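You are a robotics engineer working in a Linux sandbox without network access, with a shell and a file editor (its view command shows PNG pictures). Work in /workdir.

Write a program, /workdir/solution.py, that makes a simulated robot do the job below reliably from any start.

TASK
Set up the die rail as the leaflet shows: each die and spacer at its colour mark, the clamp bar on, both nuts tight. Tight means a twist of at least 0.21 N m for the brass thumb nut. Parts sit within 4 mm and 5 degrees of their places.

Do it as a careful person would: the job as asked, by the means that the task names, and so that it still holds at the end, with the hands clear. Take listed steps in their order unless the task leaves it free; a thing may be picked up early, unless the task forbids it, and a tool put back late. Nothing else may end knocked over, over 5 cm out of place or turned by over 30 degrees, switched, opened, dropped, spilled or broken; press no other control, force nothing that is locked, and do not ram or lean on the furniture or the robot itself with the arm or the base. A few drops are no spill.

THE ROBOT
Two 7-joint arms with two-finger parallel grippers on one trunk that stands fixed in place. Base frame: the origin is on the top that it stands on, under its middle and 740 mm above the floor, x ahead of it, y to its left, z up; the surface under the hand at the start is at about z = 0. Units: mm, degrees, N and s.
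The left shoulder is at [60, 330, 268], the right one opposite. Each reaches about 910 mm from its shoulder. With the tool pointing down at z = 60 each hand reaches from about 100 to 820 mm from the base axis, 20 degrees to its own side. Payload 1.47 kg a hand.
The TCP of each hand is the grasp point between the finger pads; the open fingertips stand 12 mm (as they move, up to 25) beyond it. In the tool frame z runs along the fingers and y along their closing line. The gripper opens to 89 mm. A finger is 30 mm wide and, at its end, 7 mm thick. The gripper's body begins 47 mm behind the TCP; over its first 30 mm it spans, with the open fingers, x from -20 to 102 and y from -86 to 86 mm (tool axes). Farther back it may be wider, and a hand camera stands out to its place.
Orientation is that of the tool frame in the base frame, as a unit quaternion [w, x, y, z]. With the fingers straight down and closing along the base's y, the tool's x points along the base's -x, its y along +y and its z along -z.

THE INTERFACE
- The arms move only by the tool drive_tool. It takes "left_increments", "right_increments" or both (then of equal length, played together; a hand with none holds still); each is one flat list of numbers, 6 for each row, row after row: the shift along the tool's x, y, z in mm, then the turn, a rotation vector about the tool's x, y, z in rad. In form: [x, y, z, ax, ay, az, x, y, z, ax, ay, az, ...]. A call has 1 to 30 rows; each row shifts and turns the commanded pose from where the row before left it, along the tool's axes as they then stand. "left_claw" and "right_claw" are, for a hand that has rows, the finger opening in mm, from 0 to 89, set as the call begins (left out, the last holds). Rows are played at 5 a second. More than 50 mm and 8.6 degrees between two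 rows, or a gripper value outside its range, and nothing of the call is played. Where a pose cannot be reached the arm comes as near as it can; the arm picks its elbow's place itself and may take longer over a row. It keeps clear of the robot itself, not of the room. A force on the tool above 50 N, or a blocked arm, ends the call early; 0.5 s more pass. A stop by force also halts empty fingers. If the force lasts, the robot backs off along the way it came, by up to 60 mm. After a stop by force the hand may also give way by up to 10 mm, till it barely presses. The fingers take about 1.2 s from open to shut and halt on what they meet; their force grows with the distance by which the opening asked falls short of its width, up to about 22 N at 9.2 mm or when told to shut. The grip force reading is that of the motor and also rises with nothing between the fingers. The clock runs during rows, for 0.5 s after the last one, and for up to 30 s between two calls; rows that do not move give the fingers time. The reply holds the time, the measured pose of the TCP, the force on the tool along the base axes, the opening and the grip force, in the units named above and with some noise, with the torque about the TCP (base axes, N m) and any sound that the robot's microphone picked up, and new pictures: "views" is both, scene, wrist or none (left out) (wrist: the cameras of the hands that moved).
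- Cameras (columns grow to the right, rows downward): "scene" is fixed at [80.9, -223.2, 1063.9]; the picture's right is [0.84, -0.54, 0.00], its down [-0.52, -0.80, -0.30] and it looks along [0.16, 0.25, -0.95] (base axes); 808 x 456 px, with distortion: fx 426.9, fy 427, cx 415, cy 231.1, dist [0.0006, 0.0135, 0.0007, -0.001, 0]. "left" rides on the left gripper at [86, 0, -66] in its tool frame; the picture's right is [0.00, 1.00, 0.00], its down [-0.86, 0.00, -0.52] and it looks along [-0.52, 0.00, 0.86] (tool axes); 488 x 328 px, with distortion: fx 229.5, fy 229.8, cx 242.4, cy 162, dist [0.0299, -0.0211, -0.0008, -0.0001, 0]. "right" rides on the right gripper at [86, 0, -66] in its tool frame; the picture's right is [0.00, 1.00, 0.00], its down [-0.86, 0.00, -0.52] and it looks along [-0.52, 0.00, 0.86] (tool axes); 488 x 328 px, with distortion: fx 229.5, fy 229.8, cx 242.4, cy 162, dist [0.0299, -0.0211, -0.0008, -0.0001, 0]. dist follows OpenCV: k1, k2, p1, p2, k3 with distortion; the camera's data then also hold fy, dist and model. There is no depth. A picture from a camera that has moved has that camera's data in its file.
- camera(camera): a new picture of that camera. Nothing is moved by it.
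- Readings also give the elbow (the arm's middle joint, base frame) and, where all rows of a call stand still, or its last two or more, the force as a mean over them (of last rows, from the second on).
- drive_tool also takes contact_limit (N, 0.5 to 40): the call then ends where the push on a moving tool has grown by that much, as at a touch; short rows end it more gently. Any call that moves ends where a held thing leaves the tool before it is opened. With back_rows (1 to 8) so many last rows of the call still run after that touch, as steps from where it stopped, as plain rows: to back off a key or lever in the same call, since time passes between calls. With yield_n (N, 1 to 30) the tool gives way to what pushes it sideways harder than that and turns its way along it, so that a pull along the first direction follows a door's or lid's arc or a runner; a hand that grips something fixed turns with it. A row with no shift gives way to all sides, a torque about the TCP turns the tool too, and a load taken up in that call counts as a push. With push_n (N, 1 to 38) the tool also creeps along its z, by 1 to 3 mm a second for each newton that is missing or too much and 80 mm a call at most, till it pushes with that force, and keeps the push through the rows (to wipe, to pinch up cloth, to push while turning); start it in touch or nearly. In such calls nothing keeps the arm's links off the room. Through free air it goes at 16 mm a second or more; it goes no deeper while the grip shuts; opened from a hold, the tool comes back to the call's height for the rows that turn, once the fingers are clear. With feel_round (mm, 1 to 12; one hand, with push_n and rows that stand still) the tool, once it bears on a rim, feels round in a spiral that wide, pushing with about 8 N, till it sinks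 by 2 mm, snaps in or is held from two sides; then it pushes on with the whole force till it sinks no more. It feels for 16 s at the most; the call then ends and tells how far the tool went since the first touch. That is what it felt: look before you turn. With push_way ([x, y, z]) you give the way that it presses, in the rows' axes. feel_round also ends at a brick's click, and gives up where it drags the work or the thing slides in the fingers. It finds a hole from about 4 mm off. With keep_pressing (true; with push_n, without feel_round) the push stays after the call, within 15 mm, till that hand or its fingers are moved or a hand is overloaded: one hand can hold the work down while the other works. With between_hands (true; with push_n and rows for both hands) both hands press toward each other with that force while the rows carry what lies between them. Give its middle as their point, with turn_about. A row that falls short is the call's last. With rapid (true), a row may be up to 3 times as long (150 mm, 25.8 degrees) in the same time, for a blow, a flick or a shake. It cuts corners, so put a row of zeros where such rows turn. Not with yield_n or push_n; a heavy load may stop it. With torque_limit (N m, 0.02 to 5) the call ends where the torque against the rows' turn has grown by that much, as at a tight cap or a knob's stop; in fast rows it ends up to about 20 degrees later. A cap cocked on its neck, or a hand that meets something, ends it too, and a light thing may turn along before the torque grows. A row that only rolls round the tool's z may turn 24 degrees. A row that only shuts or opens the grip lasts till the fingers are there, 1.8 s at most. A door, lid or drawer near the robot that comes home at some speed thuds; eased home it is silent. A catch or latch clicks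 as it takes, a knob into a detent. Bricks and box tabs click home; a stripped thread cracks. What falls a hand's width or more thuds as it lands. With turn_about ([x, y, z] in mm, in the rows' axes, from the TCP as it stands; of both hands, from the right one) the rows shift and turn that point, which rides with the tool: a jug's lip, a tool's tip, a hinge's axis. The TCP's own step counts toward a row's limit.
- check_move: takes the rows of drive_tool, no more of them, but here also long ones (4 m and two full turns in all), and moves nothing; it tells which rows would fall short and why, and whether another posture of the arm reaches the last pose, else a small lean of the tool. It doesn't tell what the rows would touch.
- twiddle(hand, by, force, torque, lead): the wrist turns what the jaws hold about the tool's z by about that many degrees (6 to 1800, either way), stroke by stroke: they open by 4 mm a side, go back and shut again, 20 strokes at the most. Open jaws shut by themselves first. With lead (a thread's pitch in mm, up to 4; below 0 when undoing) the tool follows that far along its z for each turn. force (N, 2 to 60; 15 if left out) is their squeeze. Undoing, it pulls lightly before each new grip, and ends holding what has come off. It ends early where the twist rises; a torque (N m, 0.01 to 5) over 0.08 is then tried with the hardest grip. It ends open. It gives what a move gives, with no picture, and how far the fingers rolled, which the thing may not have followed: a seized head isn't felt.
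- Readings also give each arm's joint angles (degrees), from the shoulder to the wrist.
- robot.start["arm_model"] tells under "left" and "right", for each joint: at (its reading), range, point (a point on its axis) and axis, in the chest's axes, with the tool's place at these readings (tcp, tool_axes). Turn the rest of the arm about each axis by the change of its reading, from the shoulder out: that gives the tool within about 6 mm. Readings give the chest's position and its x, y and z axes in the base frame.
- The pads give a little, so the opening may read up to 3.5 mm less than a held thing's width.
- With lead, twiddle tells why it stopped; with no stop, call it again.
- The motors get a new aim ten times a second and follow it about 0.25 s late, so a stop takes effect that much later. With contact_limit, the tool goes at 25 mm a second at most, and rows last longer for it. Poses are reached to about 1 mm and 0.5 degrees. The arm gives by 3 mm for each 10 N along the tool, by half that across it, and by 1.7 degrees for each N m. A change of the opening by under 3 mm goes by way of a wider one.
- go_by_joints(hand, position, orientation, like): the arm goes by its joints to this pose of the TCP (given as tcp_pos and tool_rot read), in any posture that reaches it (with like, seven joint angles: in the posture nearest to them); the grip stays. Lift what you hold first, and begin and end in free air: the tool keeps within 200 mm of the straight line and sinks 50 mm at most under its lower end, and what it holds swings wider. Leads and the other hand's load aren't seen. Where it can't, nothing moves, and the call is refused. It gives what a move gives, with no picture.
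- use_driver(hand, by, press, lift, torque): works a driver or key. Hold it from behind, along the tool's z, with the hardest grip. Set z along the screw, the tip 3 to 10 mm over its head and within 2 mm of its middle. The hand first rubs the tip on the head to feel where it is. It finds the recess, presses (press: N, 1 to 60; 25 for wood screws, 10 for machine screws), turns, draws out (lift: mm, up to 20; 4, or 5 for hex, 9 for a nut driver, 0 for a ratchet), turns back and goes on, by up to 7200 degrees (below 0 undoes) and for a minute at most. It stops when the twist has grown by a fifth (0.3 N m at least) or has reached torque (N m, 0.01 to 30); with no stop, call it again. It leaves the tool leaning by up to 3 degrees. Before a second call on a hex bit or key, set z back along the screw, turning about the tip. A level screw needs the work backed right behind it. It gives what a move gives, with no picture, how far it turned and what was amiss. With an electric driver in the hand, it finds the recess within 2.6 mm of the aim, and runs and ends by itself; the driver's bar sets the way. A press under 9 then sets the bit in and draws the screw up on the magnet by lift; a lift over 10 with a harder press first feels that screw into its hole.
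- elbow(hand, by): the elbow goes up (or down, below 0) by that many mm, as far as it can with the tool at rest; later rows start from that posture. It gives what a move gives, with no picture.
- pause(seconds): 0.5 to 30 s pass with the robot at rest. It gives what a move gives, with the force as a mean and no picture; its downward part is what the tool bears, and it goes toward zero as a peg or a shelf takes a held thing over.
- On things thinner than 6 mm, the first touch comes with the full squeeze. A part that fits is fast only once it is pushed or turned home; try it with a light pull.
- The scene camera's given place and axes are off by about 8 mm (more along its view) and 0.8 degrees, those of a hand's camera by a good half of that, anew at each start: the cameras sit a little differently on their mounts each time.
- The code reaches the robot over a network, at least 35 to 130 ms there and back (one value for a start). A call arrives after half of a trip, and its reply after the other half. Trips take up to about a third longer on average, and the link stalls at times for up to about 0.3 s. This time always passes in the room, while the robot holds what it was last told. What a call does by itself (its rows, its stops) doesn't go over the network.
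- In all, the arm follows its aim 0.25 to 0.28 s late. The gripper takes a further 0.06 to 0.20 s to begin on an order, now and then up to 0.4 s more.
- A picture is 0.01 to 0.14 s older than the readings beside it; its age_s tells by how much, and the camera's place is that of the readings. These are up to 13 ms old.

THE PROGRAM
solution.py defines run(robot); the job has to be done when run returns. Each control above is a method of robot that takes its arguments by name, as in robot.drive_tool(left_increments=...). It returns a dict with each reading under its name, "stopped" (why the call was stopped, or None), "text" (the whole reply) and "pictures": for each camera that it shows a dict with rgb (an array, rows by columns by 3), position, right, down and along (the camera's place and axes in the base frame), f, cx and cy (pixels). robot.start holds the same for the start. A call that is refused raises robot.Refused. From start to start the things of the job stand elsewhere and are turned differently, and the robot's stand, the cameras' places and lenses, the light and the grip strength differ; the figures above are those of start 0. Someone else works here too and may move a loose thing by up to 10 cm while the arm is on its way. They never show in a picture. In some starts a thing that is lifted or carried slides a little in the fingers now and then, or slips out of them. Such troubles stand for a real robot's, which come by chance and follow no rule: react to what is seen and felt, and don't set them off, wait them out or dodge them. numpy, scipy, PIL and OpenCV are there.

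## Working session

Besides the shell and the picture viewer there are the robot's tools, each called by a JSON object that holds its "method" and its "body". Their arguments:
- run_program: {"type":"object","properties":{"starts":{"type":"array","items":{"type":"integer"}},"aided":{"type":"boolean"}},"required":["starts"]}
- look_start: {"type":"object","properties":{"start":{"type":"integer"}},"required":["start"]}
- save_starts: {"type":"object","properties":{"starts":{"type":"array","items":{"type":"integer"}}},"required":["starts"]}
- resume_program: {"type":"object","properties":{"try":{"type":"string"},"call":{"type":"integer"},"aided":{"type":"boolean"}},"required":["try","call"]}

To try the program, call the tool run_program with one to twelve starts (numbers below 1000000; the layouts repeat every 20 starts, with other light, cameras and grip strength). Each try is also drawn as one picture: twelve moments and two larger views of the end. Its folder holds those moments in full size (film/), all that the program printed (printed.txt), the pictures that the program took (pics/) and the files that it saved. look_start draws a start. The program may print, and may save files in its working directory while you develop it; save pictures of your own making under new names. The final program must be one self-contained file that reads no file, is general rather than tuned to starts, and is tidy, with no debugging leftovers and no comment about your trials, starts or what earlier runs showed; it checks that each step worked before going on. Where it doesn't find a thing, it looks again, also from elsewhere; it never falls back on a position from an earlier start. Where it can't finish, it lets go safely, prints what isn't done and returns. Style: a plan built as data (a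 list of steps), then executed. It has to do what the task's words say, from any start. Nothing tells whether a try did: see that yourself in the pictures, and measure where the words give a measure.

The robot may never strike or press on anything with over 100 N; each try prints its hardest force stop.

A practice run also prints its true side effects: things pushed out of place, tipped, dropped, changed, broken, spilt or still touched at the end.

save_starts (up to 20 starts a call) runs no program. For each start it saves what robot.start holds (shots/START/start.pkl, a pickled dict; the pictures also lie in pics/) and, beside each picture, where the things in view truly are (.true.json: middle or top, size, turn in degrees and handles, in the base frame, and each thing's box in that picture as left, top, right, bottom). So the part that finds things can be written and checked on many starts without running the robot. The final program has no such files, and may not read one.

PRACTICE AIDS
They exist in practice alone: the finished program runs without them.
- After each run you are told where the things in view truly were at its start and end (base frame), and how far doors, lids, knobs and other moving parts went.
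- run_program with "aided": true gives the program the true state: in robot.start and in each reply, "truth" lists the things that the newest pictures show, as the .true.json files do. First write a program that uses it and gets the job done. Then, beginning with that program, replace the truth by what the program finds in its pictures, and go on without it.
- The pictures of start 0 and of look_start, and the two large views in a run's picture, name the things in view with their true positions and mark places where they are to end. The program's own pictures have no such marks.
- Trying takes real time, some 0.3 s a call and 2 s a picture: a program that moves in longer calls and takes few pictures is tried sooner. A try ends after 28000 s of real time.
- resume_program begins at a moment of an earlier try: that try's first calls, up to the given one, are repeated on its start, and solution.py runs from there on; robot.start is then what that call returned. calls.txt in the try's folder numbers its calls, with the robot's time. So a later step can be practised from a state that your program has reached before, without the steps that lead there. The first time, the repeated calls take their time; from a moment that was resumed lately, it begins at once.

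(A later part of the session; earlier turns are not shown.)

```bash
cd /workdir; cat src/e_*.py
```

```text
# ---------------------------------------------------------------- matching shapes

class Evidence:
    """What some pictures say about the poses of one shape, with the other things standing where they are."""

    def __init__(self, views, shape, others):
        self.views, self.shape, self.others = views, shape, others
        materials, self.layer = np.unique(shape.skin[3], return_inverse=True)
        self.sharp, self.blurred = [], {}
        for view in views:
            depth, behind = view.render(others)
            usual = np.full(depth.shape, -9, np.float32)
            for index in np.unique(behind):
                where = cv2.resize(cv2.dilate(np.uint8(behind == index), None), view.size)
                usual = np.where(where, np.maximum(usual, view.likeness(MATERIALS[index])), usual)
            unclear = np.isin(behind, [MATERIALS.index("any"), MATERIALS.index("paper")])
            trust = cv2.resize(np.float32(1 - unclear), view.size)
            odds = [np.tanh((view.likeness(name) - usual) / 4) * trust * (name != "any") for name in materials]
            odds = [np.minimum(each, 3 * each) if shape is LEAFLET else each for each in odds]
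            self.sharp.append((depth, np.vstack(odds).astype(np.float32), view.grain()))

    def maps(self, blur):
        """Each view's depth, the odds for the shape's materials, and edges, blurred by so many pixels."""
        if blur not in self.blurred:
            self.blurred = {blur: [(depth, cv2.GaussianBlur(odds, (0, 0), blur),
                                    cv2.GaussianBlur(grain, (0, 0), blur) * (0.6 + 0.4 * blur))
                                   for depth, odds, grain in self.sharp]}
        return self.blurred[blur]

    def terms(self, poses, blur, count):
        """For each pose: the area in view, how much of it has the right colours, and the length of matching edges."""
        shape, shuffle = self.shape, np.random.default_rng(0).permutation
        skin, rim = shuffle(len(shape.skin[0]))[:count], shuffle(len(shape.outline[0]))[:count]
        points, normals, areas = (np.float32(part[skin]) for part in shape.skin[:3])
        areas *= np.where(np.isin(shape.skin[3][skin], list(dict(ROW))), 2.5, 1)
        pieces, ways, lengths = (np.float32(shape.outline[i][rim]) for i in (0, 1, 4))
        skin_shows, rim_shows = shape.sights[0][:, skin], shape.sights[1][:, rim]
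        middles = apply(poses, shape.middle)
        result = np.zeros((3, len(poses)))
        for view, (depth, odds, grain) in zip(self.views, self.maps(blur)):
            framed = np.flatnonzero(view.frames(middles, -0.8 * shape.radius))
            for rows in np.array_split(framed, 1 + len(framed) * count // 60000) if len(framed) else ():
                lens = np.float32(view.projection @ poses[rows]).transpose(1, 0, 2)
                eyes = np.float32(np.einsum("nab,na->nb", poses[rows, :3, :3], view.eye - poses[rows, :3, 3]))
                sector = ((eyes - shape.middle) @ DIRECTIONS.T).argmax(1)

                def look_up(places):
                    u, v, z = lens[..., :3] @ places.T + lens[..., 3:]
                    z = np.maximum(z, 20)
                    u, v = u / z, v / z
                    return u, v, z, cv2.remap(depth, u, v, cv2.INTER_NEAREST) + 3 > z

                u, v, z, free = look_up(points)
                facing = np.maximum(eyes @ normals.T - (points * normals).sum(1), 0)
                weight = facing * areas * (free & skin_shows[sector]) * (4e4 / (z * z * z))
                votes = cv2.remap(odds, u, v + np.float32(self.layer[skin] * len(depth)), cv2.INTER_LINEAR)
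                result[:2, rows] += weight.sum(1), (weight * votes).sum(1)

                u, v, z, free = look_up(pieces)
                du, dv, dz = lens[..., :3] @ ways.T
                du, dv = du - u * dz, dv - v * dz
                edges = cv2.remap(grain, u, v, cv2.INTER_LINEAR)
                along = ((du * du - dv * dv) * edges[..., 0] + 2 * du * dv * edges[..., 1]) / (np.hypot(du, dv) + 1)
                result[2, rows] += (along * lengths * (free & rim_shows[sector]) * (175 / (z * z))).sum(1)
        return result * np.array([[len(shape.skin[0]) / len(skin)]] * 2 + [[len(shape.outline[0]) / len(rim)]])

    def score(self, poses, blur=0.7, count=400):
        _, colours, edges = self.terms(poses, blur, count)
        sunk = np.maximum(0, -1 - apply(poses, self.shape.corners)[..., 2].min(-1))
        return (colours + 3 * edges) * np.exp(-sunk / 25)

    def merit(self, poses):
        """The score, lessened where the shape would hang in the air or reach into another thing."""
        points = apply(poses, self.shape.cloud)
        gap = np.minimum(clearance(self.others, points), points[..., 2].min(-1))
        return self.score(poses) * (1 - 0.03 * np.clip(abs(gap) - 2, 0, 5))

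    def agreement(self, poses, blur=0.7, count=600):
        """The mean vote on what shows of the shape, from -1 to 1; near 0 if little of it shows."""
        area, colours, _ = self.terms(poses, blur, count)
        return colours / (area + 0.03 * self.shape.skin[2].sum())

    def conviction(self, pose):
        """The agreement in colours, counted more or less by how well the edges match; black shows them less."""
        area, _, edges = self.terms(pose[None], 0.7, 600)[:, 0]
        fair = (1.8 if "black" in self.shape.skin[3] else 3.7) * np.sqrt(area + 1)
        return self.agreement(pose[None])[0] * np.clip(edges / fair, 0, 2)

    def weighted(self, poses, blur=0.7, count=400):
        """A score for comparing far places, which does not favour the ones that fill more of the pictures."""
        area, colours, edges = self.terms(poses, blur, count)
        return (colours + 3 * edges) / np.sqrt(area + 100) * (colours / (area + 100)).clip(0)

    def best(self, poses, scores, keep, apart):
        """The best poses that differ from each other by so many mm or degrees."""
        chosen = []
        middles = apply(poses, self.shape.middle)
        while len(chosen) < keep and np.isfinite(scores.max()):
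            chosen.append(scores.argmax())
            agree = np.einsum("nab,tab->nt", poses[:, :3, :3], (poses[chosen[-1]] @ self.shape.twins)[:, :3, :3]).max(1)
            scores[(norm(middles - middles[chosen[-1]], axis=1) < apart[0])
                   & (agree > 1 + 2 * np.cos(np.radians(apart[1])) - 1e-6)] = -np.inf
        return poses[chosen]

    def climb(self, poses, spread, blurs=(2, 2, 2, 1.2, 1.2, 1.2, 0.7, 0.7), basis=np.eye(6), count=150):
        """Improve each pose by ever smaller random steps; returns the poses, best first, and their scores."""
        random = np.random.default_rng(1)
        for i, blur in enumerate(blurs):
            steps = random.normal(size=(len(poses), 48, len(basis))) @ basis * spread * 0.72 ** i
            steps[:, 0] = 0
            middles = apply(poses, self.shape.middle)
            trials = nudge(poses[:, None], steps, middles[:, None])
            ranks = np.argsort(-self.score(trials.reshape(-1, 4, 4), blur, count).reshape(len(poses), -1))[:, :5]
            poses = nudge(poses, np.array([0.4, 0.25, 0.15, 0.12, 0.08]) @ np.take_along_axis(
                steps, ranks[..., None], 1), middles)
        scores = self.score(poses)
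        return poses[np.argsort(-scores)], np.sort(scores)[::-1]

    def polish(self, pose, basis=np.eye(6)):
        pivot = apply(pose, self.shape.middle)
        steps = fit_edges(self.views, self.shape, [depth for depth, *_ in self.sharp],
                          lambda trial, _: nudge(pose, trial @ basis, pivot), np.full(len(basis), 2.0))
        return nudge(pose, steps @ basis, pivot)


ON_TABLE = np.eye(6)[2:5]       # the steps that leave a thing standing as it does


def spread_out(attitudes, places, yaws):
    return (shift(places)[:, None, None] @ turn(Z, yaws)[:, None] @ attitudes).reshape(-1, 4, 4)


def find_large(evidence, places, yaws):
    """The pose of a large thing that stands upright near one of these places."""
    poses = spread_out(evidence.shape.rests[:1], places, yaws)
    poses = poses[np.argsort(-evidence.score(poses, 4, 30))[:2500]]
    poses = evidence.best(poses, evidence.weighted(poses, 4, 200), 6, (40, 10))
    basis = np.eye(6)[2:] if evidence.shape is BAR else ON_TABLE
    for blurs in (4, 4, 4), (2, 2, 2, 1.2, 1.2, 1.2, 0.7, 0.7):
        poses = evidence.climb(poses, np.array([0, 0, 2.5, 8, 8, 4]), blurs, basis, 300)[0]
        poses = evidence.best(poses, evidence.weighted(poses), 2, (5, 2))
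    return evidence.polish(poses[0], basis)


def find_place(evidence, places):
    """The likeliest middle of a small part, among these places."""
    shape = evidence.shape
    poses = np.vstack([spread_out(shape.rests[[0]], places, [0, 45, 90, 135]),
                       spread_out(shape.rests[[2]], places, [0, 90])])
    poses = evidence.best(poses, evidence.score(poses, 3, 36), 6, (45, 180))
    poses = evidence.climb(poses, np.array([15, 15, 15, 4, 4, 4]), count=80)[0]
    return apply(poses[evidence.weighted(poses).argmax()], shape.middle)


def find_attitude(evidence, middle, reaches=(7, 4)):
    """The pose and merit of a small part, resting on the table or in any attitude, its middle near a point."""
    shape, spread = evidence.shape, np.array([7, 7, 7, 3, 3, 3])
    places = middle * (1, 1, 0) + grid(range(-10, 11, 5), range(-10, 11, 5), [0])
    resting = [spread_out(rest[None], places, np.arange(0, 360, 15)) for rest in shape.rests]
    resting = np.vstack([evidence.best(poses, evidence.score(poses, 2, 80), 3, (30, 25)) for poses in resting])
    found = resting = evidence.climb(resting, spread, basis=ON_TABLE)[0]
    tilts = grid([0, 34, 68, 103, 140, 180], [0] if shape is NUT else [0, -35, 35, 70])
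    attitudes = turn(Y, tilts[:, 1]) @ turn(X, tilts[:, 0]) @ shift(-shape.middle)
    for i, reach in enumerate(reaches):
        places = middle + reach * np.vstack([np.zeros(3), np.eye(3), -np.eye(3)])
        poses = spread_out(attitudes, places, np.arange(7 * i, 360, 15))
        poses = evidence.best(poses, evidence.score(poses, 2, 80), 10, (30, 25))
        found = np.vstack([found, evidence.climb(poses, spread)[0]])
        middle = apply(found[evidence.merit(found).argmax()], shape.middle)
    poses = evidence.best(found, evidence.merit(found), 5, (2, 6))
    poses = np.vstack([resting[:1], evidence.climb(poses, spread / 2, (1.2, 1.2, 0.7, 0.7, 0.7), count=300)[0]])
    merits = evidence.merit(poses)
    return poses[merits.argmax()], merits.max()


def find_bar(evidence, knob):
    """The pose and merit of the clamp bar in any attitude, the middle of its knob near a point."""
    yaws, pitches, rolls = grid(range(0, 180, 3), range(-8, 9, 4), range(0, 360, 30)).T
    attitudes = turn(Z, yaws) @ turn(Y, pitches) @ turn(X, rolls) @ shift(-KNOB.middle)
    poses = spread_out(attitudes, knob + 4 * np.vstack([np.zeros(3), np.eye(3), -np.eye(3)]), [0])
    poses = poses[np.argsort(-evidence.score(poses, 3, 60))[:2000]]
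    poses = evidence.best(poses, evidence.score(poses, 2), 10, (30, 20))
    for spread, keep in (np.array([10, 1.5, 1.5, 3, 3, 3]), 4), (np.array([5, 0.6, 0.6, 2, 1.5, 1.5]), 1):
        poses = np.vstack([evidence.climb(pose[None], 1, basis=spread[:, None] * np.kron(np.eye(2), pose[:3, :3].T),
                                          count=400)[0] for pose in poses])
        poses = evidence.best(poses, evidence.merit(poses), keep, (2, 4))
    return poses[0], evidence.merit(poses)[0]


def settled(shape, pose):
    """The pose set exactly upright if it nearly is; the longer a thing is, the more clearly it shows its lean."""
    if lean(pose) > {NUT: 9, BAR: 1}.get(shape, 2.5):
        return pose
    return nudge(pose, np.r_[unit(np.cross(pose[:3, 2], Z)) * lean(pose), 0, 0, 0], apply(pose, shape.middle))
```

```bash
cd /workdir; cat src/f_*.py
```

```text
# ---------------------------------------------------------------- finding the things

# For the left hand, mirrored for the right: (x, y, yaw, pitch) of looks at the table, and
# (x on the rail, yaw, pitch, distance) of looks at the rail.
TABLE_LOOKS = [(380, 520, -90, -25), (200, 360, -120, -22), (470, 200, -90, -28), (220, 60, -90, -25)]
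RAIL_LOOKS = [(-70, -90, -5, 200), (-40, 180, -10, 230), (-20, 0, -15, 230)]
CONVINCING = 0.42               # a shape in its true pose agrees with the pictures better than this
UNMISTAKABLE = 0.65             # no wrong shape agrees this well, save the white die: its label looks like steel


class Scene(Mover):
    """Finds the things and keeps track of where they are."""

    def __init__(self, robot):
        super().__init__(robot)
        self.table, self.rail, self.bar = Thing("table", None), Thing("rail", RAIL), Thing("clamp bar", BAR)
        self.large = [self.bar, Thing("leaflet", LEAFLET), Thing("die block", BLOCK), Thing("die block", BLOCK),
                      Thing("bar rest", REST)]
        self.small = [Thing("spacer" if colour == "black" else f"{colour} die", die_shape(colour, length))
                      for colour, length in sorted(ROW, key=lambda entry: -entry[1])]
        self.small += [Thing("thumb nut", NUT), Thing("thumb nut", NUT)]
        self.things += [self.table, self.rail] + self.large + self.small
        self.last_seen = {}

    def snap(self, arm):
        return View(arm, self.other(arm))

    def evidence(self, views, thing):
        return Evidence(views, thing.shape, self.known(thing))

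    def table_places(self, step_x, step_y, border=10):
        (x0, y0, _), (x1, y1, _) = self.table.shape.hull.low + border, self.table.shape.hull.high - border
        return grid(np.arange(x0, x1, step_x), np.arange(y0, y1, step_y), [0])

    def look(self, arm, target, yaw, pitch, distance):
        """A list with the picture of a point from about this direction; empty if the arm cannot get there."""
        yaws, pitches, distances = grid(range(-180, 180, 15), [0, -12, 12, -24], [0, 50]).T
        try:
            self.go_to_one(arm, aiming(np.array(target, float), yaw + yaws, pitch + pitches, distance + distances),
                           abs(yaws) / 30 + abs(pitches) / 12 + distances / 40)
        except Trouble:
            return []
        return [self.snap(arm)]

    def look_over_table(self, swerve=0):
        return [view for arm, s in zip(self.arms, (1, -1)) for x, y, yaw, pitch in TABLE_LOOKS[::s]
                for view in self.look(arm, (x, s * y, 0), s * (yaw + swerve), pitch, 420)]

    def look_closely(self, target, earlier=(), distance=190):
        """A picture of a point along a free line of sight, from another side than the earlier pictures."""
        yaws, pitches, further = grid(range(-180, 180, 15), [-3, -15, 9, -27], [0, 50]).T
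        goals = aiming(target, yaws, pitches, distance + further)
        sights = unit((goals @ MOUNT)[:, :3, 3] - target)
        around = [thing for thing in self.known() if thing not in self.small or norm(thing.middle - target) > 15]
        costs = (abs(pitches + 3) / 12 + further / 40 + np.maximum(
            0, 15 - clearance(around, target + sights[:, None] * np.arange(25, 180, 10)[:, None])) / 6)
        for view in earlier:
            costs += 15 * np.maximum(0, sights @ unit(view.eye - target) - 0.64)
        for arm in sorted(self.arms, key=lambda arm: norm(arm.chain.points[0] - target)):
            try:
                self.go_to_one(arm, goals, costs + norm(twist(goals @ inv(arm.pose)), axis=1) / 250)
                return self.snap(arm)
            except Trouble:
                continue
        raise Trouble("no hand gets a look at it")

    def look_round(self, target, distance=190):
        first = self.look_closely(target, (), distance)
        return first, self.look_closely(target, [first], distance)

    def survey(self):
        """Find the rail, calibrate the cameras on it, and find all else."""
        views = self.look_over_table(0 if self.rail.pose is None else 40)
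        self.rail.pose = find_rail(views)
        if self.rail.pose is None:
            views += self.look_over_table(-40)
            self.rail.pose = find_rail(views)
        if self.rail.pose is None:
            raise Trouble("the rail's colour marks were not found")
        for arm, s in zip(self.arms[::-1], (-1, 1)):
            for x, yaw, pitch, distance in RAIL_LOOKS:
                views += self.look(arm, apply(self.rail.pose, np.array([s * x, -35, SEAT])), s * yaw, pitch, distance)
        calibrate(views, self.arms, self.rail, self.known(self.rail))
        self.table.shape, self.table.pose = find_table(views), np.eye(4)
        self.find_missing(views)
        self.search()

    def missing(self, things=None):
        return [thing for thing in things or self.things if thing.pose is None]

    def forget(self, thing, path=None):
        """Note that a thing has to be looked for: near its last place, or along the path where it fell."""
        self.last_seen[thing] = (thing.middle[None] if path is None else path) * (1, 1, 0)
        thing.pose, thing.views, thing.fitted = None, (), False

    def search(self):
        """Find what is missing: first round the places where it was, then all over the table."""
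        for thing in self.missing():
            if thing.pose is None and thing in self.last_seen:
                path = self.last_seen[thing]
                length = norm(np.diff(path, axis=0), axis=1).sum()
                spots = path[np.linspace(0, len(path) - 1, int(1.6 + length / 200)).astype(int)]
                views = []
                for spot in spots:
                    with suppress(Trouble):
                        views += self.look_round(spot, 300)
                if views:
                    self.find_missing(views, path)
        for swerve in (40, -40):
            if self.missing():
                self.find_missing(self.look_over_table(swerve))
        if self.missing():
            raise Trouble("not found: " + ", ".join(thing.name for thing in self.missing()))

    def find_missing(self, views, near=None):
        """Pick out the missing things in pictures from afar; small parts and a strayed bar then get a close look."""
        for thing in self.missing(self.large):
            if thing is self.bar and thing in self.last_seen:
                continue
            evidence = self.evidence(views, thing)
            if near is None:
                places, yaws = self.table_places(11, 30), twist(self.rail.pose)[2] + np.arange(-24, 25, 6)
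            else:
                places, yaws = near[0] + grid(range(-132, 133, 12), range(-132, 133, 12), [0]), np.arange(0, 360, 6)
            pose = find_large(evidence, places + 7 * Z * (thing is self.bar), yaws)
            if evidence.agreement(pose[None])[0] > CONVINCING:
                thing.pose = pose
        places = self.table_places(12, 12) + 4 * Z
        tall = [thing for thing in self.known() if thing.shape in (TRUNK, LEAFLET)]
        places = places[(clearance(tall, places[:, None] + grid([0], [-45, 0, 45], [30])) > 5) & (places[:, 0] > 10)]
        bases = [thing for thing in self.known() if thing.fitted or thing not in self.small]
        for inside, top in (4, 10), (22, SEAT), (50, SEAT - TANG + DIE_TOP):
            places[clearance(bases, places[:, None] * (1, 1, 0) + inside * Z) < 0, 2] = top
        places = places if near is None else places[norm(places[:, None] - near, axis=2).min(1) < 220]
        for thing in self.missing(self.small + [self.bar]) * 3:
            if thing.pose is None:
                place = find_place(Evidence(views, KNOB if thing is self.bar else thing.shape, self.known()), places)
                places = places[norm((places - place)[:, :2], axis=1) > 20]
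                self.identify(place, thing)

    def identify(self, place, guess):
        """Look closely at a place, and note which part lies there, if any: a missing one, or a die that was moved."""
        try:
            views = self.look_round(place, 250 if guess is self.bar else 190)
        except Trouble:
            return
        rivals = self.missing(self.small) + [thing for thing in self.small if "die" in thing.name]
        candidates, matches = {}, []
        for thing in [guess] + (rivals if guess in self.small else []):
            if not thing.fitted:
                candidates.setdefault(thing.shape, thing)
        for thing in candidates.values():
            evidence = self.evidence(views, thing)
            pose, merit = (find_bar if thing is self.bar else find_attitude)(evidence, place)
            matches.append((merit, evidence.conviction(pose), thing, settled(thing.shape, evidence.polish(pose))))
            if evidence.agreement(pose[None])[0] > UNMISTAKABLE and "white" not in thing.shape.skin[3]:
                break
        _, conviction, thing, pose = max(matches, key=lambda match: match[0])
        if conviction > CONVINCING:
            thing.pose, thing.views = pose, views

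    def is_gone(self, thing, view):
        """Whether a picture that shows enough of a thing's place shows it gone from there."""
        area, colours, _ = self.evidence([view], thing).terms(thing.pose[None], 0.7, 600)[:, 0]
        return area > 0.15 * thing.shape.skin[2].sum() and colours < -0.05 * area

    def has_drifted(self, thing, view):
        evidence = self.evidence([view], thing)
        poses, scores = evidence.climb(thing.pose[None], np.array([0, 0, 5, 4, 4, 0]), basis=ON_TABLE)
        drift = norm(apply(poses[0], thing.shape.corners) - apply(thing.pose, thing.shape.corners), axis=1).mean()
        return drift > 3 and scores[0] > 1.15 * evidence.score(thing.pose[None])[0]

    def check_round(self, view, target):
        """Make sure that a thing and the loose things round it are still where they were seen."""
        moved = [thing for thing in self.known() if thing in self.large + self.small and not thing.fitted
                 and clearance([thing], target.middle[None], cap=131.0) < 130
                 and (self.is_gone(thing, view) or thing is target and self.has_drifted(thing, view))]
        for thing in moved:
            self.forget(thing)
        if moved:
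            raise Trouble("no longer in its place: " + ", ".join(thing.name for thing in moved))
```

```bash
cd /workdir; cat src/g_*.py src/h_*.py
```

```text
# ---------------------------------------------------------------- grips

CRUISE = 92.0                   # the height at which hands and their loads are clear of the low things
AWKWARD = 12.0                  # the cost of a way that is worth avoiding
STEEPEST = 62.0                 # how far a hand may lean from the vertical


class Grips:
    """All the ways to pinch a shape: the tool's poses in its frame, the widths, and where the pads touch."""

    def __init__(self, shape):
        points, normals, areas, _ = shape.skin
        closings = [np.eye(4), turn(Z, 90), turn(X, 90)][:{NUT: 1, BAR: 2}.get(shape)]    # across, along, foot to top
        rows = []
        for closing, angle in itertools.product(closings, range(0, 360, 15)):
            axes = shift(shape.middle) @ closing @ turn(Y, angle) @ DOWN
            skin, cloud = apply(inv(axes), points), apply(inv(axes), shape.cloud)
            facing = abs(normals @ axes[:3, 1]) > 0.99
            for side, tip in grid(np.linspace(-10, 10, 9), range(-13, min(21, int(cloud[:, 2].min()) + 46), 3)):
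                half = abs(cloud[(abs(cloud[:, 0] - side) < PAD + 2.5) & (cloud[:, 2] < tip + 2.5), 1]).max(initial=0)
                touch = facing & (abs(skin[:, 0] - side) < PAD) & (skin[:, 2] < tip) & (abs(skin[:, 1]) > half - 0.5)
                area = areas[touch].sum() * (4 if shape in (NUT, BAR) else 1)
                if area > 260 and half < 33:
                    lever = np.average(skin[touch], 0, areas[touch])
                    rows += [(twin @ axes @ shift(side, 0, tip - fingertip(2 * half)), round(2 * half), lever, side,
                              500 / area + abs(side - lever[0]) / 12) for twin in shape.twins]
        self.poses, self.widths, self.levers, self.sides, self.costs = map(np.array, zip(*rows))
        self.shape = shape

    def costs_at(self, pose, steepest):
        """How awkward each grip is with the shape in this attitude; infinite if the hand meets the table."""
        tools = pose @ self.poses
        leans = 180 - lean(tools)
        torques = abs(np.cross(self.levers, tools[:, 2, :3])[:, 1]) * self.shape.radius / 400
        costs = np.where(leans < steepest, 3 * (leans / steepest) ** 2 + torques, np.inf)
        for width in np.unique(self.widths):
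            rows = np.flatnonzero((self.widths == width) & (leans < steepest))
            costs[rows[apply(tools[rows], gripper(width).corners)[..., 2].min(-1) < 2]] = np.inf
        return costs


grips_of = lru_cache(None)(Grips)


def backed(tool, by=45):
    return tool @ shift(0, 0, -by)


def raised(tool, cloud):
    """The pose straight above from which these points are at the cruising height."""
    return shift(np.maximum(15, CRUISE - apply(tool, cloud)[..., 2].min(-1))[..., None] * Z) @ tool


@dataclass
class Way:
    """How one arm takes a thing and brings it to a goal."""
    cost: float
    arm: Arm
    thing: Thing
    grip: np.ndarray            # the tool's pose in the thing's frame
    width: int
    goal: np.ndarray
    openings: tuple             # of the fingers, as they come and as they leave
    joints: tuple               # of the arm, at the thing and at the goal


class Planner(Scene):
    """Chooses grips, and places on the table where a part can be put down to be gripped anew."""

    def __init__(self, robot):
        super().__init__(robot)
        self.failed = []        # arms, and poses of their tools, where a try did not work

    def site_room(self, thing, tools, width):
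        """For each of the tool's poses at a thing: the fingers' best opening, and the clearance then."""
        def room_along(paths, opening):
            return self.hand_room(np.stack(paths, 1), gripper(opening).cloud, thing, cap=8.0).min(1)

        room = room_along([shift(0, 0, up) @ tools for up in (0, 12, 30, 60)], width)
        away = [backed(tools, by) for by in (0, 15, 30, 45)] + [shift(0, 0, 25) @ backed(tools)]
        spares = np.array([7, 11, 16])
        rooms = np.minimum(room, [room_along(away, width + spare) for spare in spares])
        best = np.minimum(rooms, spares[:, None] / 2 - 0.1 * rooms).argmax(0)
        return width + spares[best], np.minimum(rooms, spares[:, None] / 2)[best, range(len(tools))]

    def way_with(self, arms, thing, grip, width, goals, goal_costs):
        """The cheapest way with this grip, or None; and whether the hand has room for it at all."""
        tools = np.vstack([thing.pose[None], goals]) @ grip
        for sites in tools[:1], tools[1::1 + len(goals) // 16]:
            if min(self.hand_room(sites, gripper(opening).cloud, thing, cap=2.0).max()
                   for opening in (width + 7, width)) < 1.5:
                return None, False
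        for sites in tools[:1], tools:
            openings, room = self.site_room(thing, sites, width)
            if room[0] < 1.5:
                return None, False
        free = np.flatnonzero(room >= 1.5)
        if len(free) < 2:
            return None, False
        ways, cloud = [], gripper(width).cloud
        passed = np.array([tools[free], raised(backed(tools[free]), cloud), shift(0, 0, CRUISE) @ tools[free]])
        for arm in arms:
            if np.isinf(self.reach(arm, passed[0, :1], cloud, passed[1:, :1], tightest=24)[1][0]):
                continue
            joints, costs = self.reach(arm, passed[0], cloud, passed[1:], tightest=24)
            costs += np.r_[0, goal_costs][free] + 4 / room[free] + abs(joints - joints[0]).max(1) / 150
            for culprit, failed in self.failed:
                unlike = abs(tools[free] - failed)[:, :3]
                costs += (1 + 2 * (culprit is arm)) / np.exp(unlike[..., 3].max(1) / 30 + unlike[..., :3].max((1, 2)))
            i = 1 + costs[1:].argmin()
            if np.isfinite(costs[0] + costs[i]) and all(map(arm.may_reach, [*passed[::-1, 0], *passed[::-1, i]])):
                ways.append(Way(costs[0] + costs[i], arm, thing, grip, width, goals[free[i] - 1],
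                                tuple(openings[free[[0, i]]]), tuple(joints[[0, i]])))
        return min(ways, key=lambda way: way.cost, default=None), True

    def plan(self, thing, goals, goal_costs=None, steepest=STEEPEST, centred=False):
        """The best way to bring a thing to one of these poses, which differ only along the table; or None."""
        grips = grips_of(thing.shape)
        costs = grips.costs + grips.costs_at(thing.pose, STEEPEST) + grips.costs_at(goals[0], steepest)
        costs[centred & (grips.sides != 0)] = np.inf
        tools = thing.pose @ grips.poses
        goal_costs = np.zeros(len(goals)) if goal_costs is None else goal_costs
        ways, tried = [], np.zeros(len(costs))
        for i in np.argsort(costs)[:np.isfinite(costs).sum()]:
            if len(ways) == 10 or (ways and costs[i] + 1 > min(way.cost for way in ways)):
                break
            if tried[i] < 2:
                way, roomy = self.way_with(self.arms, thing, grips.poses[i], grips.widths[i], goals, goal_costs)
                tried[abs(tools[:, :3, :3] - tools[i, :3, :3]).max((1, 2)) < 0.01] += roomy * (1 if way else 2)
                ways += [replace(way, cost=way.cost + costs[i])] if way else []
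        return min(ways, key=lambda way: way.cost, default=None)

    def free_poses(self, thing, rest, arms):
        """Poses in a resting attitude on open stretches of the table in easy reach of these arms, and their costs."""
        others = self.known(thing, self.table)
        places = self.table_places(20, 20, border=45)
        places = places[places[:, 0] > 130]
        room = clearance(others, places[:, None] + grid([0], [0], [10, 60]), cap=130.0)
        distances = np.array([norm((places - arm.chain.points[0])[:, :2], axis=1) for arm in self.arms])
        strains = ((distances - 430) / 150) ** 2
        bother = ((130 - room) / 40 + norm(places - thing.middle, axis=1) / 300
                  + 5 * np.exp(-norm(places, axis=1) / 150) + np.maximum(0, 290 - distances.min(0)) / 25)
        costs, spots = bother + strains[[arm in arms for arm in self.arms]].sum(0), []
        for ranking in costs, costs, costs, *(bother + strains):
            if (room > 40).any():
                spots.append(np.where(room > 40, ranking, np.inf).argmin())
                room[norm(places - places[spots[-1]], axis=1) < 110] = 0
        yaws = np.arange(0, 360, 30)
        poses, costs = spread_out(rest[None], places[spots], yaws), np.repeat(costs[spots], len(yaws))
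        free = clearance(others, apply(poses, thing.shape.cloud)) > 15 if spots else []
        return poses[free], costs[free]

    def handiest(self, point):
        """The arm that works most easily at a point."""
        return min(self.arms, key=lambda arm: abs(norm((point - arm.chain.points[0])[:2]) - 465))

    def plan_turnover(self, thing, goal):
        """A way to put a part on the open table, nearer to upright or within reach of the arm that serves its goal."""
        taker, server = self.handiest(thing.middle), self.handiest(goal[:3, 3])
        for rest in thing.shape.stances:
            goals, costs = self.free_poses(thing, rest, [taker] if lean(thing.pose) > 20 else [taker, server])
            if len(goals) and (way := self.plan(thing, goals, costs)):
                return way

    def plan_set_down(self, arm):
        """A way to put an arm's load down on the open table, with the grip that it has."""
        thing = arm.load
        thing.pose = arm.pose @ arm.hold
        for rest in thing.shape.stances:
            goals, costs = self.free_poses(thing, rest, [arm])
            if len(goals) and (way := self.way_with([arm], thing, inv(arm.hold), arm.width, goals, costs)[0]):
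                return way
        raise Trouble(f"no place to put the {thing.name} down")
# ---------------------------------------------------------------- picking and placing

class Handler(Planner):
    """Picks things up, carries them and puts them down."""

    def hover(self, arm, goal, joints):
        self.travel(arm, goal, arm.chain.solve(goal[None], joints)[0][0])

    def take(self, way):
        arm, thing, opening = way.arm, way.thing, way.openings[0]
        self.failed.append((arm, thing.pose @ way.grip))
        self.hover(arm, raised(backed(thing.pose @ way.grip), gripper(WIDE).cloud), way.joints[0])
        arm.move(backed(thing.pose @ way.grip), 5.0, claw=opening, contact_limit=6)
        view = self.snap(arm)
        self.check_round(view, thing)
        basis = np.eye(6) if thing.views else ON_TABLE
        thing.pose = settled(thing.shape, self.evidence((*thing.views, view), thing).polish(thing.pose, basis))
        tool = thing.pose @ way.grip
        arm.move(tool, 5.0, contact_limit=6)
        missed_by = apply(inv(tool), arm.pose[:3, 3]) * (1, 0, 1)
        arm.set_claw(0)
        if not way.width - 5 < arm.opening < way.width + 2.5:
            self.forget(thing)
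            raise Trouble(f"the fingers did not close on the {thing.name} as expected")
        arm.load, arm.hold, arm.width = thing, shift(-missed_by) @ inv(way.grip), way.width
        thing.fitted = False
        arm.move(shift(0, 0, 15) @ tool, 3.0, contact_limit=18)
        arm.move(raised(tool, arm.cloud()), 15.0, may_fall_short=True)
        self.failed.pop()
        self.see_load(arm)

    def see_load(self, arm):
        """Look how the load lies in the fingers. Between the pads it can only swivel and slide, most likely down."""
        thing, view = arm.load, self.snap(arm)
        evidence, tool, pose = self.evidence([view], thing), arm.pose, arm.pose @ arm.hold
        closing, pads = tool[:3, 1], apply(tool, 15 * Z)
        sideways = unit(np.cross(Z, closing))
        basis = np.array([[*closing, 0, 0, 0], [0, 0, 0, *sideways], [0, 0, 0, *np.cross(sideways, closing)]])
        best, swivel = np.zeros(3), 56 if thing is self.bar else 24
        for blur, steps in ((1.2, grid(range(-swivel, swivel + 1, 4), range(-8, 9, 2), range(-3, 17))),
                            (0.7, grid(range(-3, 4), np.linspace(-1.5, 1.5, 7), np.linspace(-1.2, 1.2, 9)))):
            steps += best
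            poses = nudge(pose, steps @ basis, pads)
            _, colours, edges = evidence.terms(poses, blur, 400)
            scores = (3 * edges + 0.5 * colours) * norm(apply(poses, thing.shape.middle) - view.eye, axis=1) ** 1.5
            best = steps[(scores * np.exp(-abs(steps) @ (0.02, 0.06, 0.01))).argmax()]
        if (abs(best) > (3, 2, 2)).any():
            pose = nudge(pose, best @ basis, pads)
        if thing is self.bar:
            pose = evidence.climb(pose[None], np.full(6, 2.0), basis=np.r_[pose[:3, 2], 0, 0, 0][None])[0][0]
        arm.hold = inv(tool) @ pose

    def carry(self, way):
        """Bring the load over its goal and check that it can be let down there."""
        arm = way.arm
        self.failed.append((arm, way.goal @ way.grip))
        self.hover(arm, raised(way.goal @ inv(arm.hold), arm.cloud()), way.joints[1])
        self.failed.pop()
        self.see_load(arm)
        if self.site_room(way.thing, (way.goal @ inv(arm.hold))[None], way.width)[1][0] < 0:
            raise Trouble(f"the {way.thing.name} has slid too far in the fingers")

    def height_over(self, arm, goal, usual):
        """How high the load is over a goal. If that is more than usual, the load may have slid and is looked at."""
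        if (arm.pose @ arm.hold - goal)[2, 3] > usual:
            self.see_load(arm)
        return (arm.pose @ arm.hold - goal)[2, 3]

    def let_down(self, arm, goal, force=4, free=13):
        """Lower the load until it bears on something; tells how far above the goal that is."""
        tool = goal @ inv(arm.hold)
        if arm.aim[2, 3] < tool[2, 3] + free or not arm.glide(shift(0, 0, free) @ tool, 5.0, contact_limit=5):
            arm.glide(shift(0, 0, -9) @ tool, 1.0, contact_limit=force)
        return self.height_over(arm, goal, 3.5)

    def unload(self, arm):
        """Note that the load is no longer held, and stays where it is."""
        thing, arm.load = arm.load, None
        thing.pose, thing.views = arm.pose @ arm.hold, ()
        return thing

    def withdraw(self, arm, opening):
        """Open the fingers this far, draw them back, and rise; once they are clear they open wide."""
        tool = arm.pose
        arm.set_claw(opening)
        arm.move(backed(tool), 5.0, may_fall_short=True, contact_limit=8)
        is_clear = norm((arm.pose - tool)[:3, 3]) > 30
        arm.move(raised(arm.aim, gripper(WIDE).cloud), may_fall_short=True, claw=WIDE if is_clear else None)

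    def let_go(self, way):
        self.unload(way.arm)
        self.withdraw(way.arm, way.openings[1])

    def put_on_table(self, way):
        arm, thing = way.arm, way.thing
        self.carry(way)
        if self.let_down(arm, way.goal) > 6:
            self.failed.append((arm, way.goal @ way.grip))
            raise Trouble(f"the {thing.name} met something on its way down")
        self.let_go(way)
        self.forget(thing)
        self.identify(apply(way.goal, thing.shape.middle), thing)
        self.search()

    def fetch(self, shape, goal, **limits):
        """Bring a thing of this shape over a goal, by way of the table if it has to be turned or handed over."""
        for turnovers in range(4):
            for arm in self.arms:
                self.park(arm)
            loose = [thing for thing in self.known() if thing.shape is shape and not thing.fitted]
            thing = min(loose, key=lambda thing: norm(thing.middle - goal[:3, 3]))
            direct, by_table = self.plan(thing, goal @ shape.twins, **limits), None
            if not direct or (direct.cost > AWKWARD and not turnovers and thing in self.small):
                by_table = self.plan_turnover(thing, goal)
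            if direct and not (by_table and by_table.cost < direct.cost):
                self.take(direct)
                self.carry(direct)
                return direct
            if not by_table:
                self.forget(thing)
                raise Trouble(f"no grip on the {thing.name}")
            self.take(by_table)
            self.put_on_table(by_table)
        raise Trouble(f"the {thing.name} could not be brought into a useful grip")

    def free_hands(self):
        """After a trouble: bring the hands up and clear, and put down what they still hold."""
        for arm in self.arms:
            if arm.load and arm.has_lost_load():
                path = apply(arm.chain.tool(np.linspace(arm.joints_before, arm.joints, 20)), arm.hold[:3, 3])
                self.forget(self.unload(arm), path)
            arm.aim = arm.pose
            is_low = apply(arm.pose, arm.cloud())[:, 2].min() < CRUISE - 5
            if arm.load:
                if is_low:
                    arm.move(raised(arm.pose, arm.cloud()), 4.0, may_fall_short=True, contact_limit=25)
                self.put_on_table(self.plan_set_down(arm))
            elif is_low:
                self.withdraw(arm, arm.opening + 8 * (arm.claw == 0))
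            elif arm.claw < WIDE:
                arm.set_claw(WIDE)

    def put_down_here(self):
        """The last resort: lower what is still held until it bears on something, and let go."""
        for arm in self.arms:
            if arm.load:
                arm.aim, height = arm.pose, apply(arm.pose, arm.cloud())[:, 2].min()
                arm.glide(shift(0, 0, -height - 5) @ arm.aim, 4.0, contact_limit=4)
                self.unload(arm)
                self.withdraw(arm, arm.opening + 10)
```

```bash
cd /workdir; cat src/i_*.py; cat devrun.py
```

```text
# ---------------------------------------------------------------- the job

TWIST, LEAST_TWIST = 0.28, 0.23     # N m; a nut is tight from 0.21 on
PITCH, THREAD = 1.25, 2300          # mm for each turn; degrees from the stud's tip down to the bar
PLAY = 2.0                          # mm that a camera may be off when it checks a fitted part
PART_NAMES = ["spacer" if colour == "black" else f"{colour} die" for colour, _ in ROW]


class Job(Handler):
    """The steps of the leaflet. Each one checks its work, and raises Trouble if that is not right."""

    def __init__(self, robot):
        super().__init__(robot)
        self.row, self.nuts = [], {}    # the parts in the slot, in their order; the nuts on the studs

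    def on_rail(self, pose):
        return (inv(self.rail.pose) @ pose)[:3, 3]

    def offset_of(self, thing, arm, axis):
        """Look how far a part sits from its pose, along one of the rail's axes; if it is off, from more sides."""
        views, offsets = [self.snap(arm)], np.linspace(-8, 12, 81)
        if self.is_gone(thing, views[0]):
            self.forget(thing)
            raise Trouble(f"the {thing.name} is not on the rail")
        poses = shift(offsets[:, None] * self.rail.pose[:3, axis]) @ thing.pose

        def best_fit():
            return self.evidence(views, thing).terms(poses, 0.7, 600)[2].argmax()

        if abs(offsets[best_fit()]) > PLAY:
            views += self.look_round(thing.middle)
        best = best_fit()
        if abs(offsets[best]) <= PLAY:      # the arm is more exact than the camera
            return 0
        thing.pose = poses[best]
        return offsets[best]

    def insert(self, arm, place, may_feel):
        """Lower a die or spacer until its tang is in the slot."""
        for _ in range(4):
            arm.move(shift(0, 0, 58) @ place @ inv(arm.hold), 8.0)
            height = self.let_down(arm, place, force=12, free=20)
            if 5 < height < 14 and may_feel:
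                arm.press(10, feel_round=3)
                arm.move(shift(0, 0, 3.5) @ arm.pose)
                arm.aim, height = arm.pose, self.height_over(arm, place, 5)
            if height < 5:
                return
            arm.move(shift(0, 0, 58 - height) @ arm.aim, 8.0)
            on_neighbour, on_end_stop = height > 25, 14 < height <= 25
            aside = 1.8 * on_neighbour - 1.2 * on_end_stop * np.sign(self.on_rail(place)[0])
            place = shift(aside * self.rail.pose[:3, 0]) @ place
        raise Trouble(f"the {arm.load.name} did not go into the slot")

    def seat(self, index):
        """Put a die or spacer into the slot, a little off its neighbour, and slide it up to its mark."""
        shape, half, along = die_shape(*ROW[index]), ROW[index][1] / 2, self.rail.pose[:3, 0]
        free_from = self.on_rail(self.row[-1].pose)[0] + ROW[index - 1][1] / 2 if index else -STOP
        entry, target = min(free_from + half + 4, (free_from + STOP) / 2), MARKS[index] - 1.6 - 0.15 * index
        way = self.fetch(shape, self.rail.pose @ shift(entry, 0, SEAT - TANG), steepest=16)
        arm, thing, is_last = way.arm, way.thing, index == len(ROW) - 1
        self.insert(arm, way.goal, may_feel=not is_last)
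        if not is_last:
            tool = arm.pose
            arm.move(shift(0, 0, 1.5) @ tool)
            arm.glide(shift((target - self.on_rail(tool @ arm.hold)[0]) * along) @ arm.aim, 1.0, contact_limit=10)
            arm.glide(shift(0, 0, -8) @ arm.aim, 1.0, contact_limit=3)
        self.let_go(way)
        felt = self.on_rail(thing.pose)[0]
        thing.pose = shift((felt - entry) * along) @ way.goal
        off = abs(felt + self.offset_of(thing, arm, 0) - MARKS[index])
        if off > 3.3:
            raise Trouble(f"the {thing.name} is {off:.1f} mm off its mark")
        thing.fitted = True
        self.row.append(thing)

    def lay_bar(self):
        """Lower the bar beside the dies, bring it up to them just over the studs, and thread it on."""
        way = self.fetch(BAR, self.rail.pose @ shift(0, STUD_Y, WALL), steepest=5)
        arm, across = way.arm, self.rail.pose[:3, 1]
        over = shift(0, 0, STUD_TOP - WALL + 5) @ way.goal @ inv(arm.hold)
        arm.move(shift(-4 * across) @ over, 4.0, contact_limit=5)
        arm.glide(shift(-0.6 * across) @ over, 1.0, contact_limit=5)
        for _ in range(4):
            arm.press(10, feel_round=3)
            if self.height_over(arm, way.goal, 4) < 5.5:
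                break
        else:
            raise Trouble("the clamp bar did not go down over the studs")
        self.let_go(way)
        self.bar.pose = way.goal
        if self.offset_of(self.bar, arm, 2) > 3:
            raise Trouble("the clamp bar does not lie flat")
        self.bar.pose, self.bar.fitted = way.goal, True

    def put_nut_on(self, side):
        """Set a nut on a stud and feel it onto the stud's tip. The fingers stay on it."""
        way = self.fetch(NUT, self.rail.pose @ shift(side * STUD_X, STUD_Y, STUD_TOP), steepest=5, centred=True)
        arm = way.arm
        arm.glide(shift(0, 0, 5) @ way.goal @ inv(arm.hold), 4.0, contact_limit=4)
        arm.press(8, feel_round=3)
        if self.height_over(arm, way.goal, -1.5) > -1.5:
            raise Trouble("the thumb nut did not find the stud")
        self.unload(arm)
        way.thing.pose, way.thing.fitted = shift(0, 0, -4) @ way.goal, True
        self.nuts[side] = way

    def screw_nut(self, side):
        """Run a nut down until the wrist feels the twist, and look whether it sits on the bar."""
        if side in self.nuts and self.nuts[side].thing.fitted:
            way = self.nuts[side]
            tool = way.thing.pose @ way.grip
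            self.hover(way.arm, raised(backed(tool), gripper(WIDE).cloud), way.joints[1])
            way.arm.move(tool, 4.0, claw=way.openings[1], contact_limit=6)
        else:
            self.put_nut_on(side)
        way = self.nuts[side]
        arm, nut = way.arm, way.thing
        rolled, stopped, elbow_height = 0, None, arm.read("elbow")[2]
        while not stopped and rolled < THREAD + 1200:
            torque = TWIST if rolled < THREAD + 600 else LEAST_TWIST
            stopped = arm.call("twiddle", hand=arm.side, by=720, lead=PITCH, torque=torque)
            rolled += max(arm.reading["fingers rolled"], 180)
        arm.aim, opening = arm.pose, max(arm.opening, way.width + 7)
        if abs(arm.joints[6]) > 168:
            arm.set_claw(opening)
            arm.unwind(elbow_height)
        self.withdraw(arm, opening)
        nut.pose = shift(0, 0, WALL + BAR_TOP - STUD_TOP) @ way.goal
        if self.offset_of(nut, arm, 2) > 0:
            raise Trouble("the thumb nut is not down on the bar")
        if not stopped or "torque asked" not in stopped:
            raise Trouble("the thumb nut did not come tight")

    def stand_back(self):
        for arm in self.arms:
            self.park(arm)

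    def recover(self):
        self.free_hands()
        if self.table.pose is not None:
            self.search()


# ---------------------------------------------------------------- the plan

ATTEMPTS = 8
SETBACKS = Trouble, ValueError, IndexError      # the last two come from pictures that leave a fit without data
PLAN = ([("find the rail and the parts", "survey", ())]
        + [(f"seat part {i + 1}, the {name}", "seat", (i,)) for i, name in enumerate(PART_NAMES)]
        + [("lay the clamp bar on", "lay_bar", ()),
           ("screw the first nut tight", "screw_nut", (-1,)),
           ("screw the second nut tight", "screw_nut", (1,)),
           ("bring the hands clear", "stand_back", ())])


def perform(job, words, action, arguments):
    """Try a step until it has worked; tells whether it did."""
    for attempt in range(ATTEMPTS):
        try:
            if attempt:
                job.recover()
            getattr(job, action)(*arguments)
            return True
        except SETBACKS as setback:
            print(f"{words}: {setback}")
    return False


def run(robot):
    job = Job(robot)
    for number, step in enumerate(PLAN):
        if not perform(job, *step):
            print("Not done: " + "; ".join(words for words, *_ in PLAN[number:]))
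            for wind_up in job.free_hands, job.put_down_here, job.stand_back:
                with suppress(*SETBACKS):
                    wind_up()
            return
    print("The die rail is set up.")
"""Development only: run the job with logging, checkpoints and comparison with the truth."""
import sys,os,pickle,time,traceback,glob,json; sys.path.insert(0,'/workdir')
import core
from core import *
import rec
np.set_printoptions(precision=2,suppress=True,linewidth=200)
SHAPES={'bar':BAR,'nut':NUT,'rail':RAIL,'block':BLOCK,'rest':REST,'leaf':LEAFLET,'trunk':TRUNK,**{c:die_shape(c,l) for c,l in ROW}}
class P(pickle.Pickler):
    def persistent_id(s,o):
        if isinstance(o,rec.Rec): return 'robot'
        if isinstance(o,Shape):
            for k,v in SHAPES.items():
                if v is o: return k
class U(pickle.Unpickler):
    def persistent_load(s,k): return s.robot if k=='robot' else SHAPES[k]
def save(job,name):
    for t in job.things:
        for v in t.views: v.__dict__.pop('tints',None)
    with open(name,'wb') as f: P(f).dump(job.__dict__)
def restore(name,robot,cls):
    with open(name,'rb') as f: u=U(f); u.robot=robot; d=u.load()
    job=cls.__new__(cls); job.__dict__.update(d); job.r=robot
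    return job
def shape_of(name):
    if 'marked' in name: return SHAPES[name.split('-')[0]]
    return {'gap spacer':SHAPES['black'],'brass thumb nut':NUT,'clamp bar':BAR,'bar rest':REST,'die block':BLOCK,'leaflet':LEAFLET}.get(name)
TRUST=True
class Dev(Job):
    def __init__(s,r): s.r=r; super().__init__(r)
    def vs(s,thing,pose=None):
        pose=thing.pose if pose is None else pose
        if pose is None: return thing.name+' ?'
        m=apply(pose,thing.shape.middle); y=np.degrees(np.arctan2(pose[1,0],pose[0,0])); txt='%s at %s yaw %.1f lean %.1f'%(thing.name,m.round(1),y,lean(pose))
        c=[t for t in s.r.truth if shape_of(t['name']) is thing.shape]
        if c: t=min(c,key=lambda t:norm(m-t['centre'])); txt+=' | err %s dyaw %.1f tilt %s'%((m-t['centre']).round(1),(y-t['yaw']+90)%180-90,t['tilt'])
        return txt
    def snap(s,arm):
        v=super().snap(arm); s.lastview=v; return v
    def identify(s,place,guess):
        before=s.missing(); super().identify(place,guess); new=[t for t in before if t.pose is not None]
        s.r.p('IDENT',place.round(),guess.name,'->',[s.vs(t) for t in new])
    def is_gone(s,thing,view):
        m=super().is_gone(thing,view); ev=s.evidence([view],thing); a,c,e=ev.terms(thing.pose[None],.7,600)[:,0]
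        if m or (a>.15*thing.shape.skin[2].sum() and c<.35*a): s.r.p('GONE' if m else 'weak',s.vs(thing),'area %.2f vote %.2f'%(a/thing.shape.skin[2].sum(),c/(a+1)))
        return m
    def has_drifted(s,thing,view):
        m=super().has_drifted(thing,view)
        if m: s.r.p('DRIFTED',s.vs(thing))
        return m
    def take(s,w):
        s.r.p('TAKE',s.vs(w.thing),'%s c%.1f w%d open%s lean %d>%d g%s'%(w.arm.side,w.cost,w.width,np.array(w.openings),180-lean(w.thing.pose@w.grip),180-lean(w.goal@w.grip),(w.grip[:3,3]+w.grip[:3,2]*fingertip(w.width)).round(1)),'goal',w.goal[:3,3]); super().take(w)
    def keep_hand(s,arm,view,tag):
        c=[t for t in s.r.truth if shape_of(t['name']) is arm.load.shape]; m=apply(arm.pose@arm.hold,arm.load.shape.middle)
        t=min(c,key=lambda t:norm(m-t['centre'])) if c else None
        view.__dict__.pop('tints',None)
        with open('hand_%d_%s.pkl'%(s.r.n,tag),'wb') as f: P(f).dump(dict(view=view,hold=arm.hold,tool=arm.pose,thing=replace(arm.load,views=()),others=[replace(k,views=()) for k in s.known()],truth=t,width=arm.opening))
    def see_load(s,arm):
        h=arm.hold; super().see_load(arm); h2=arm.hold; arm.hold=h; s.keep_hand(arm,s.lastview,'x'); arm.hold=h2; m=arm.load.shape.middle
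        ch=norm(h-h2)>1e-6
        s.r.p('SLID rot %s shift %s'%(twist(h2@inv(h)),apply(h2,m)-apply(h,m)) if ch else 'held',s.vs(arm.load,arm.pose@arm.hold))
    def offset_of(s,thing,arm,axis):
        n=s.r.n; m=super().offset_of(thing,arm,axis)
        s.r.p('OFFSET %.1f%s'%(m,' SECOND LOOK' if s.r.n>n+1 else ''),s.vs(thing)); return m
    def let_down(s,arm,goal,*a,**k):
        h=super().let_down(arm,goal,*a,**k); s.r.p('DOWN %.1f'%h,'in rail',(inv(s.rail.pose)@arm.pose@arm.hold)[:3,3]); return h
def play(robot,resume=None,first=0,last=99,cls=None,recover=False):
    cls=cls or Dev
    r=rec.Rec(robot); job=restore(resume,r,cls) if resume else cls(r)
    if resume:
        for a in job.arms: a.reading=robot.start
        r.n=int(resume.split('_')[-1][:-4])
    for number,(words,name,args) in list(enumerate(PLAN))[first:last]:
        r.p('STEP',name,args,number)
        for attempt in range(ATTEMPTS):
            try:
                if attempt or recover: recover=False; job.recover()
                getattr(job,name)(*args); break
            except Trouble as e:
                r.p('TROUBLE',e,[f.name for f in traceback.extract_tb(e.__traceback__)][1:]); print(number,name,args,'trouble:',e); save(job,'fail%d_%d.pkl'%(number,r.n))
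            except Exception as e:
                r.p('CRASH',traceback.format_exc()[-1200:]); print('CRASH',name,args,e); save(job,'fail%d_%d.pkl'%(number,r.n)); return job
        else: print('GAVE UP'); r.p('GAVE UP'); return job
        save(job,'ck%d_%d.pkl'%(number+1,r.n))
        if name=='seat': t=job.row[-1]; r.p('SEATED',job.on_rail(t.pose)-(MARKS[args[0]],0,14),job.vs(t))
        if name=='survey':
            for t in job.large: r.p(job.vs(t))
    print('done',round(time.time()-r.t0)); r.p('DONE'); return job

def resumed(robot,f):
    r=rec.Rec(robot); job=restore(f,r,Dev); r.n=int(f.split('_')[-1][:-4])
    for a in job.arms: a.reading=robot.start
    return job

class Dropper(Dev):
    """Practice of the recovery: lets go of chosen loads on their way."""
    drops={}
    def carry(s,way):
        key=('bar' if way.thing is s.bar else 'nut%d'%len(s.nuts) if way.thing.shape is NUT else len(s.row))
        s.pending=s.drops.pop(key,None)
        if isinstance(s.pending,list): s.drops[key]=s.pending[1:] or None; s.pending=s.pending[0]
        super().carry(way)
    def travel(s,arm,goal,joints):
        share=getattr(s,'pending',None)
        if share is None or not arm.load: return super().travel(arm,goal,joints)
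        s.pending=None; s.park(s.other(arm)); vias=list(s.route(arm,joints,arm.cloud()))
        for via in vias: arm.swing(via,arm.chain.tool(via))
        start=arm.joints; mid=start+share*(joints-start)
        if share>0: arm.swing(mid,arm.chain.tool(mid))
        s.r.p('INJECT drop',arm.load.name,share,arm.pose[:3,3])
        k=arm.side
        s.r.drive_tool(**{k+'_increments':[0.]*18,k+'_claw':arm.opening+8}); arm.reading=s.r.drive_tool(**{k+'_increments':[0.]*30,k+'_claw':0.})
        thing,arm.load=arm.load,None
        if share<1: arm.swing(joints,goal)
        arm.load=thing; arm.joints_before=start
        raise Trouble('the %s slipped out of the fingers'%thing.name)
def play_drops(robot,keys,**k):
    seed=int(os.getcwd().split('start')[-1].split('_')[0]); g=np.random.default_rng(seed)
    Dropper.drops={(int(g.integers(8)) if key=='die' else key):float(g.choice([0,.3,.6,.8,.9,1.])) for key in keys}
    print(Dropper.drops); return play(robot,cls=Dropper,**k)
```

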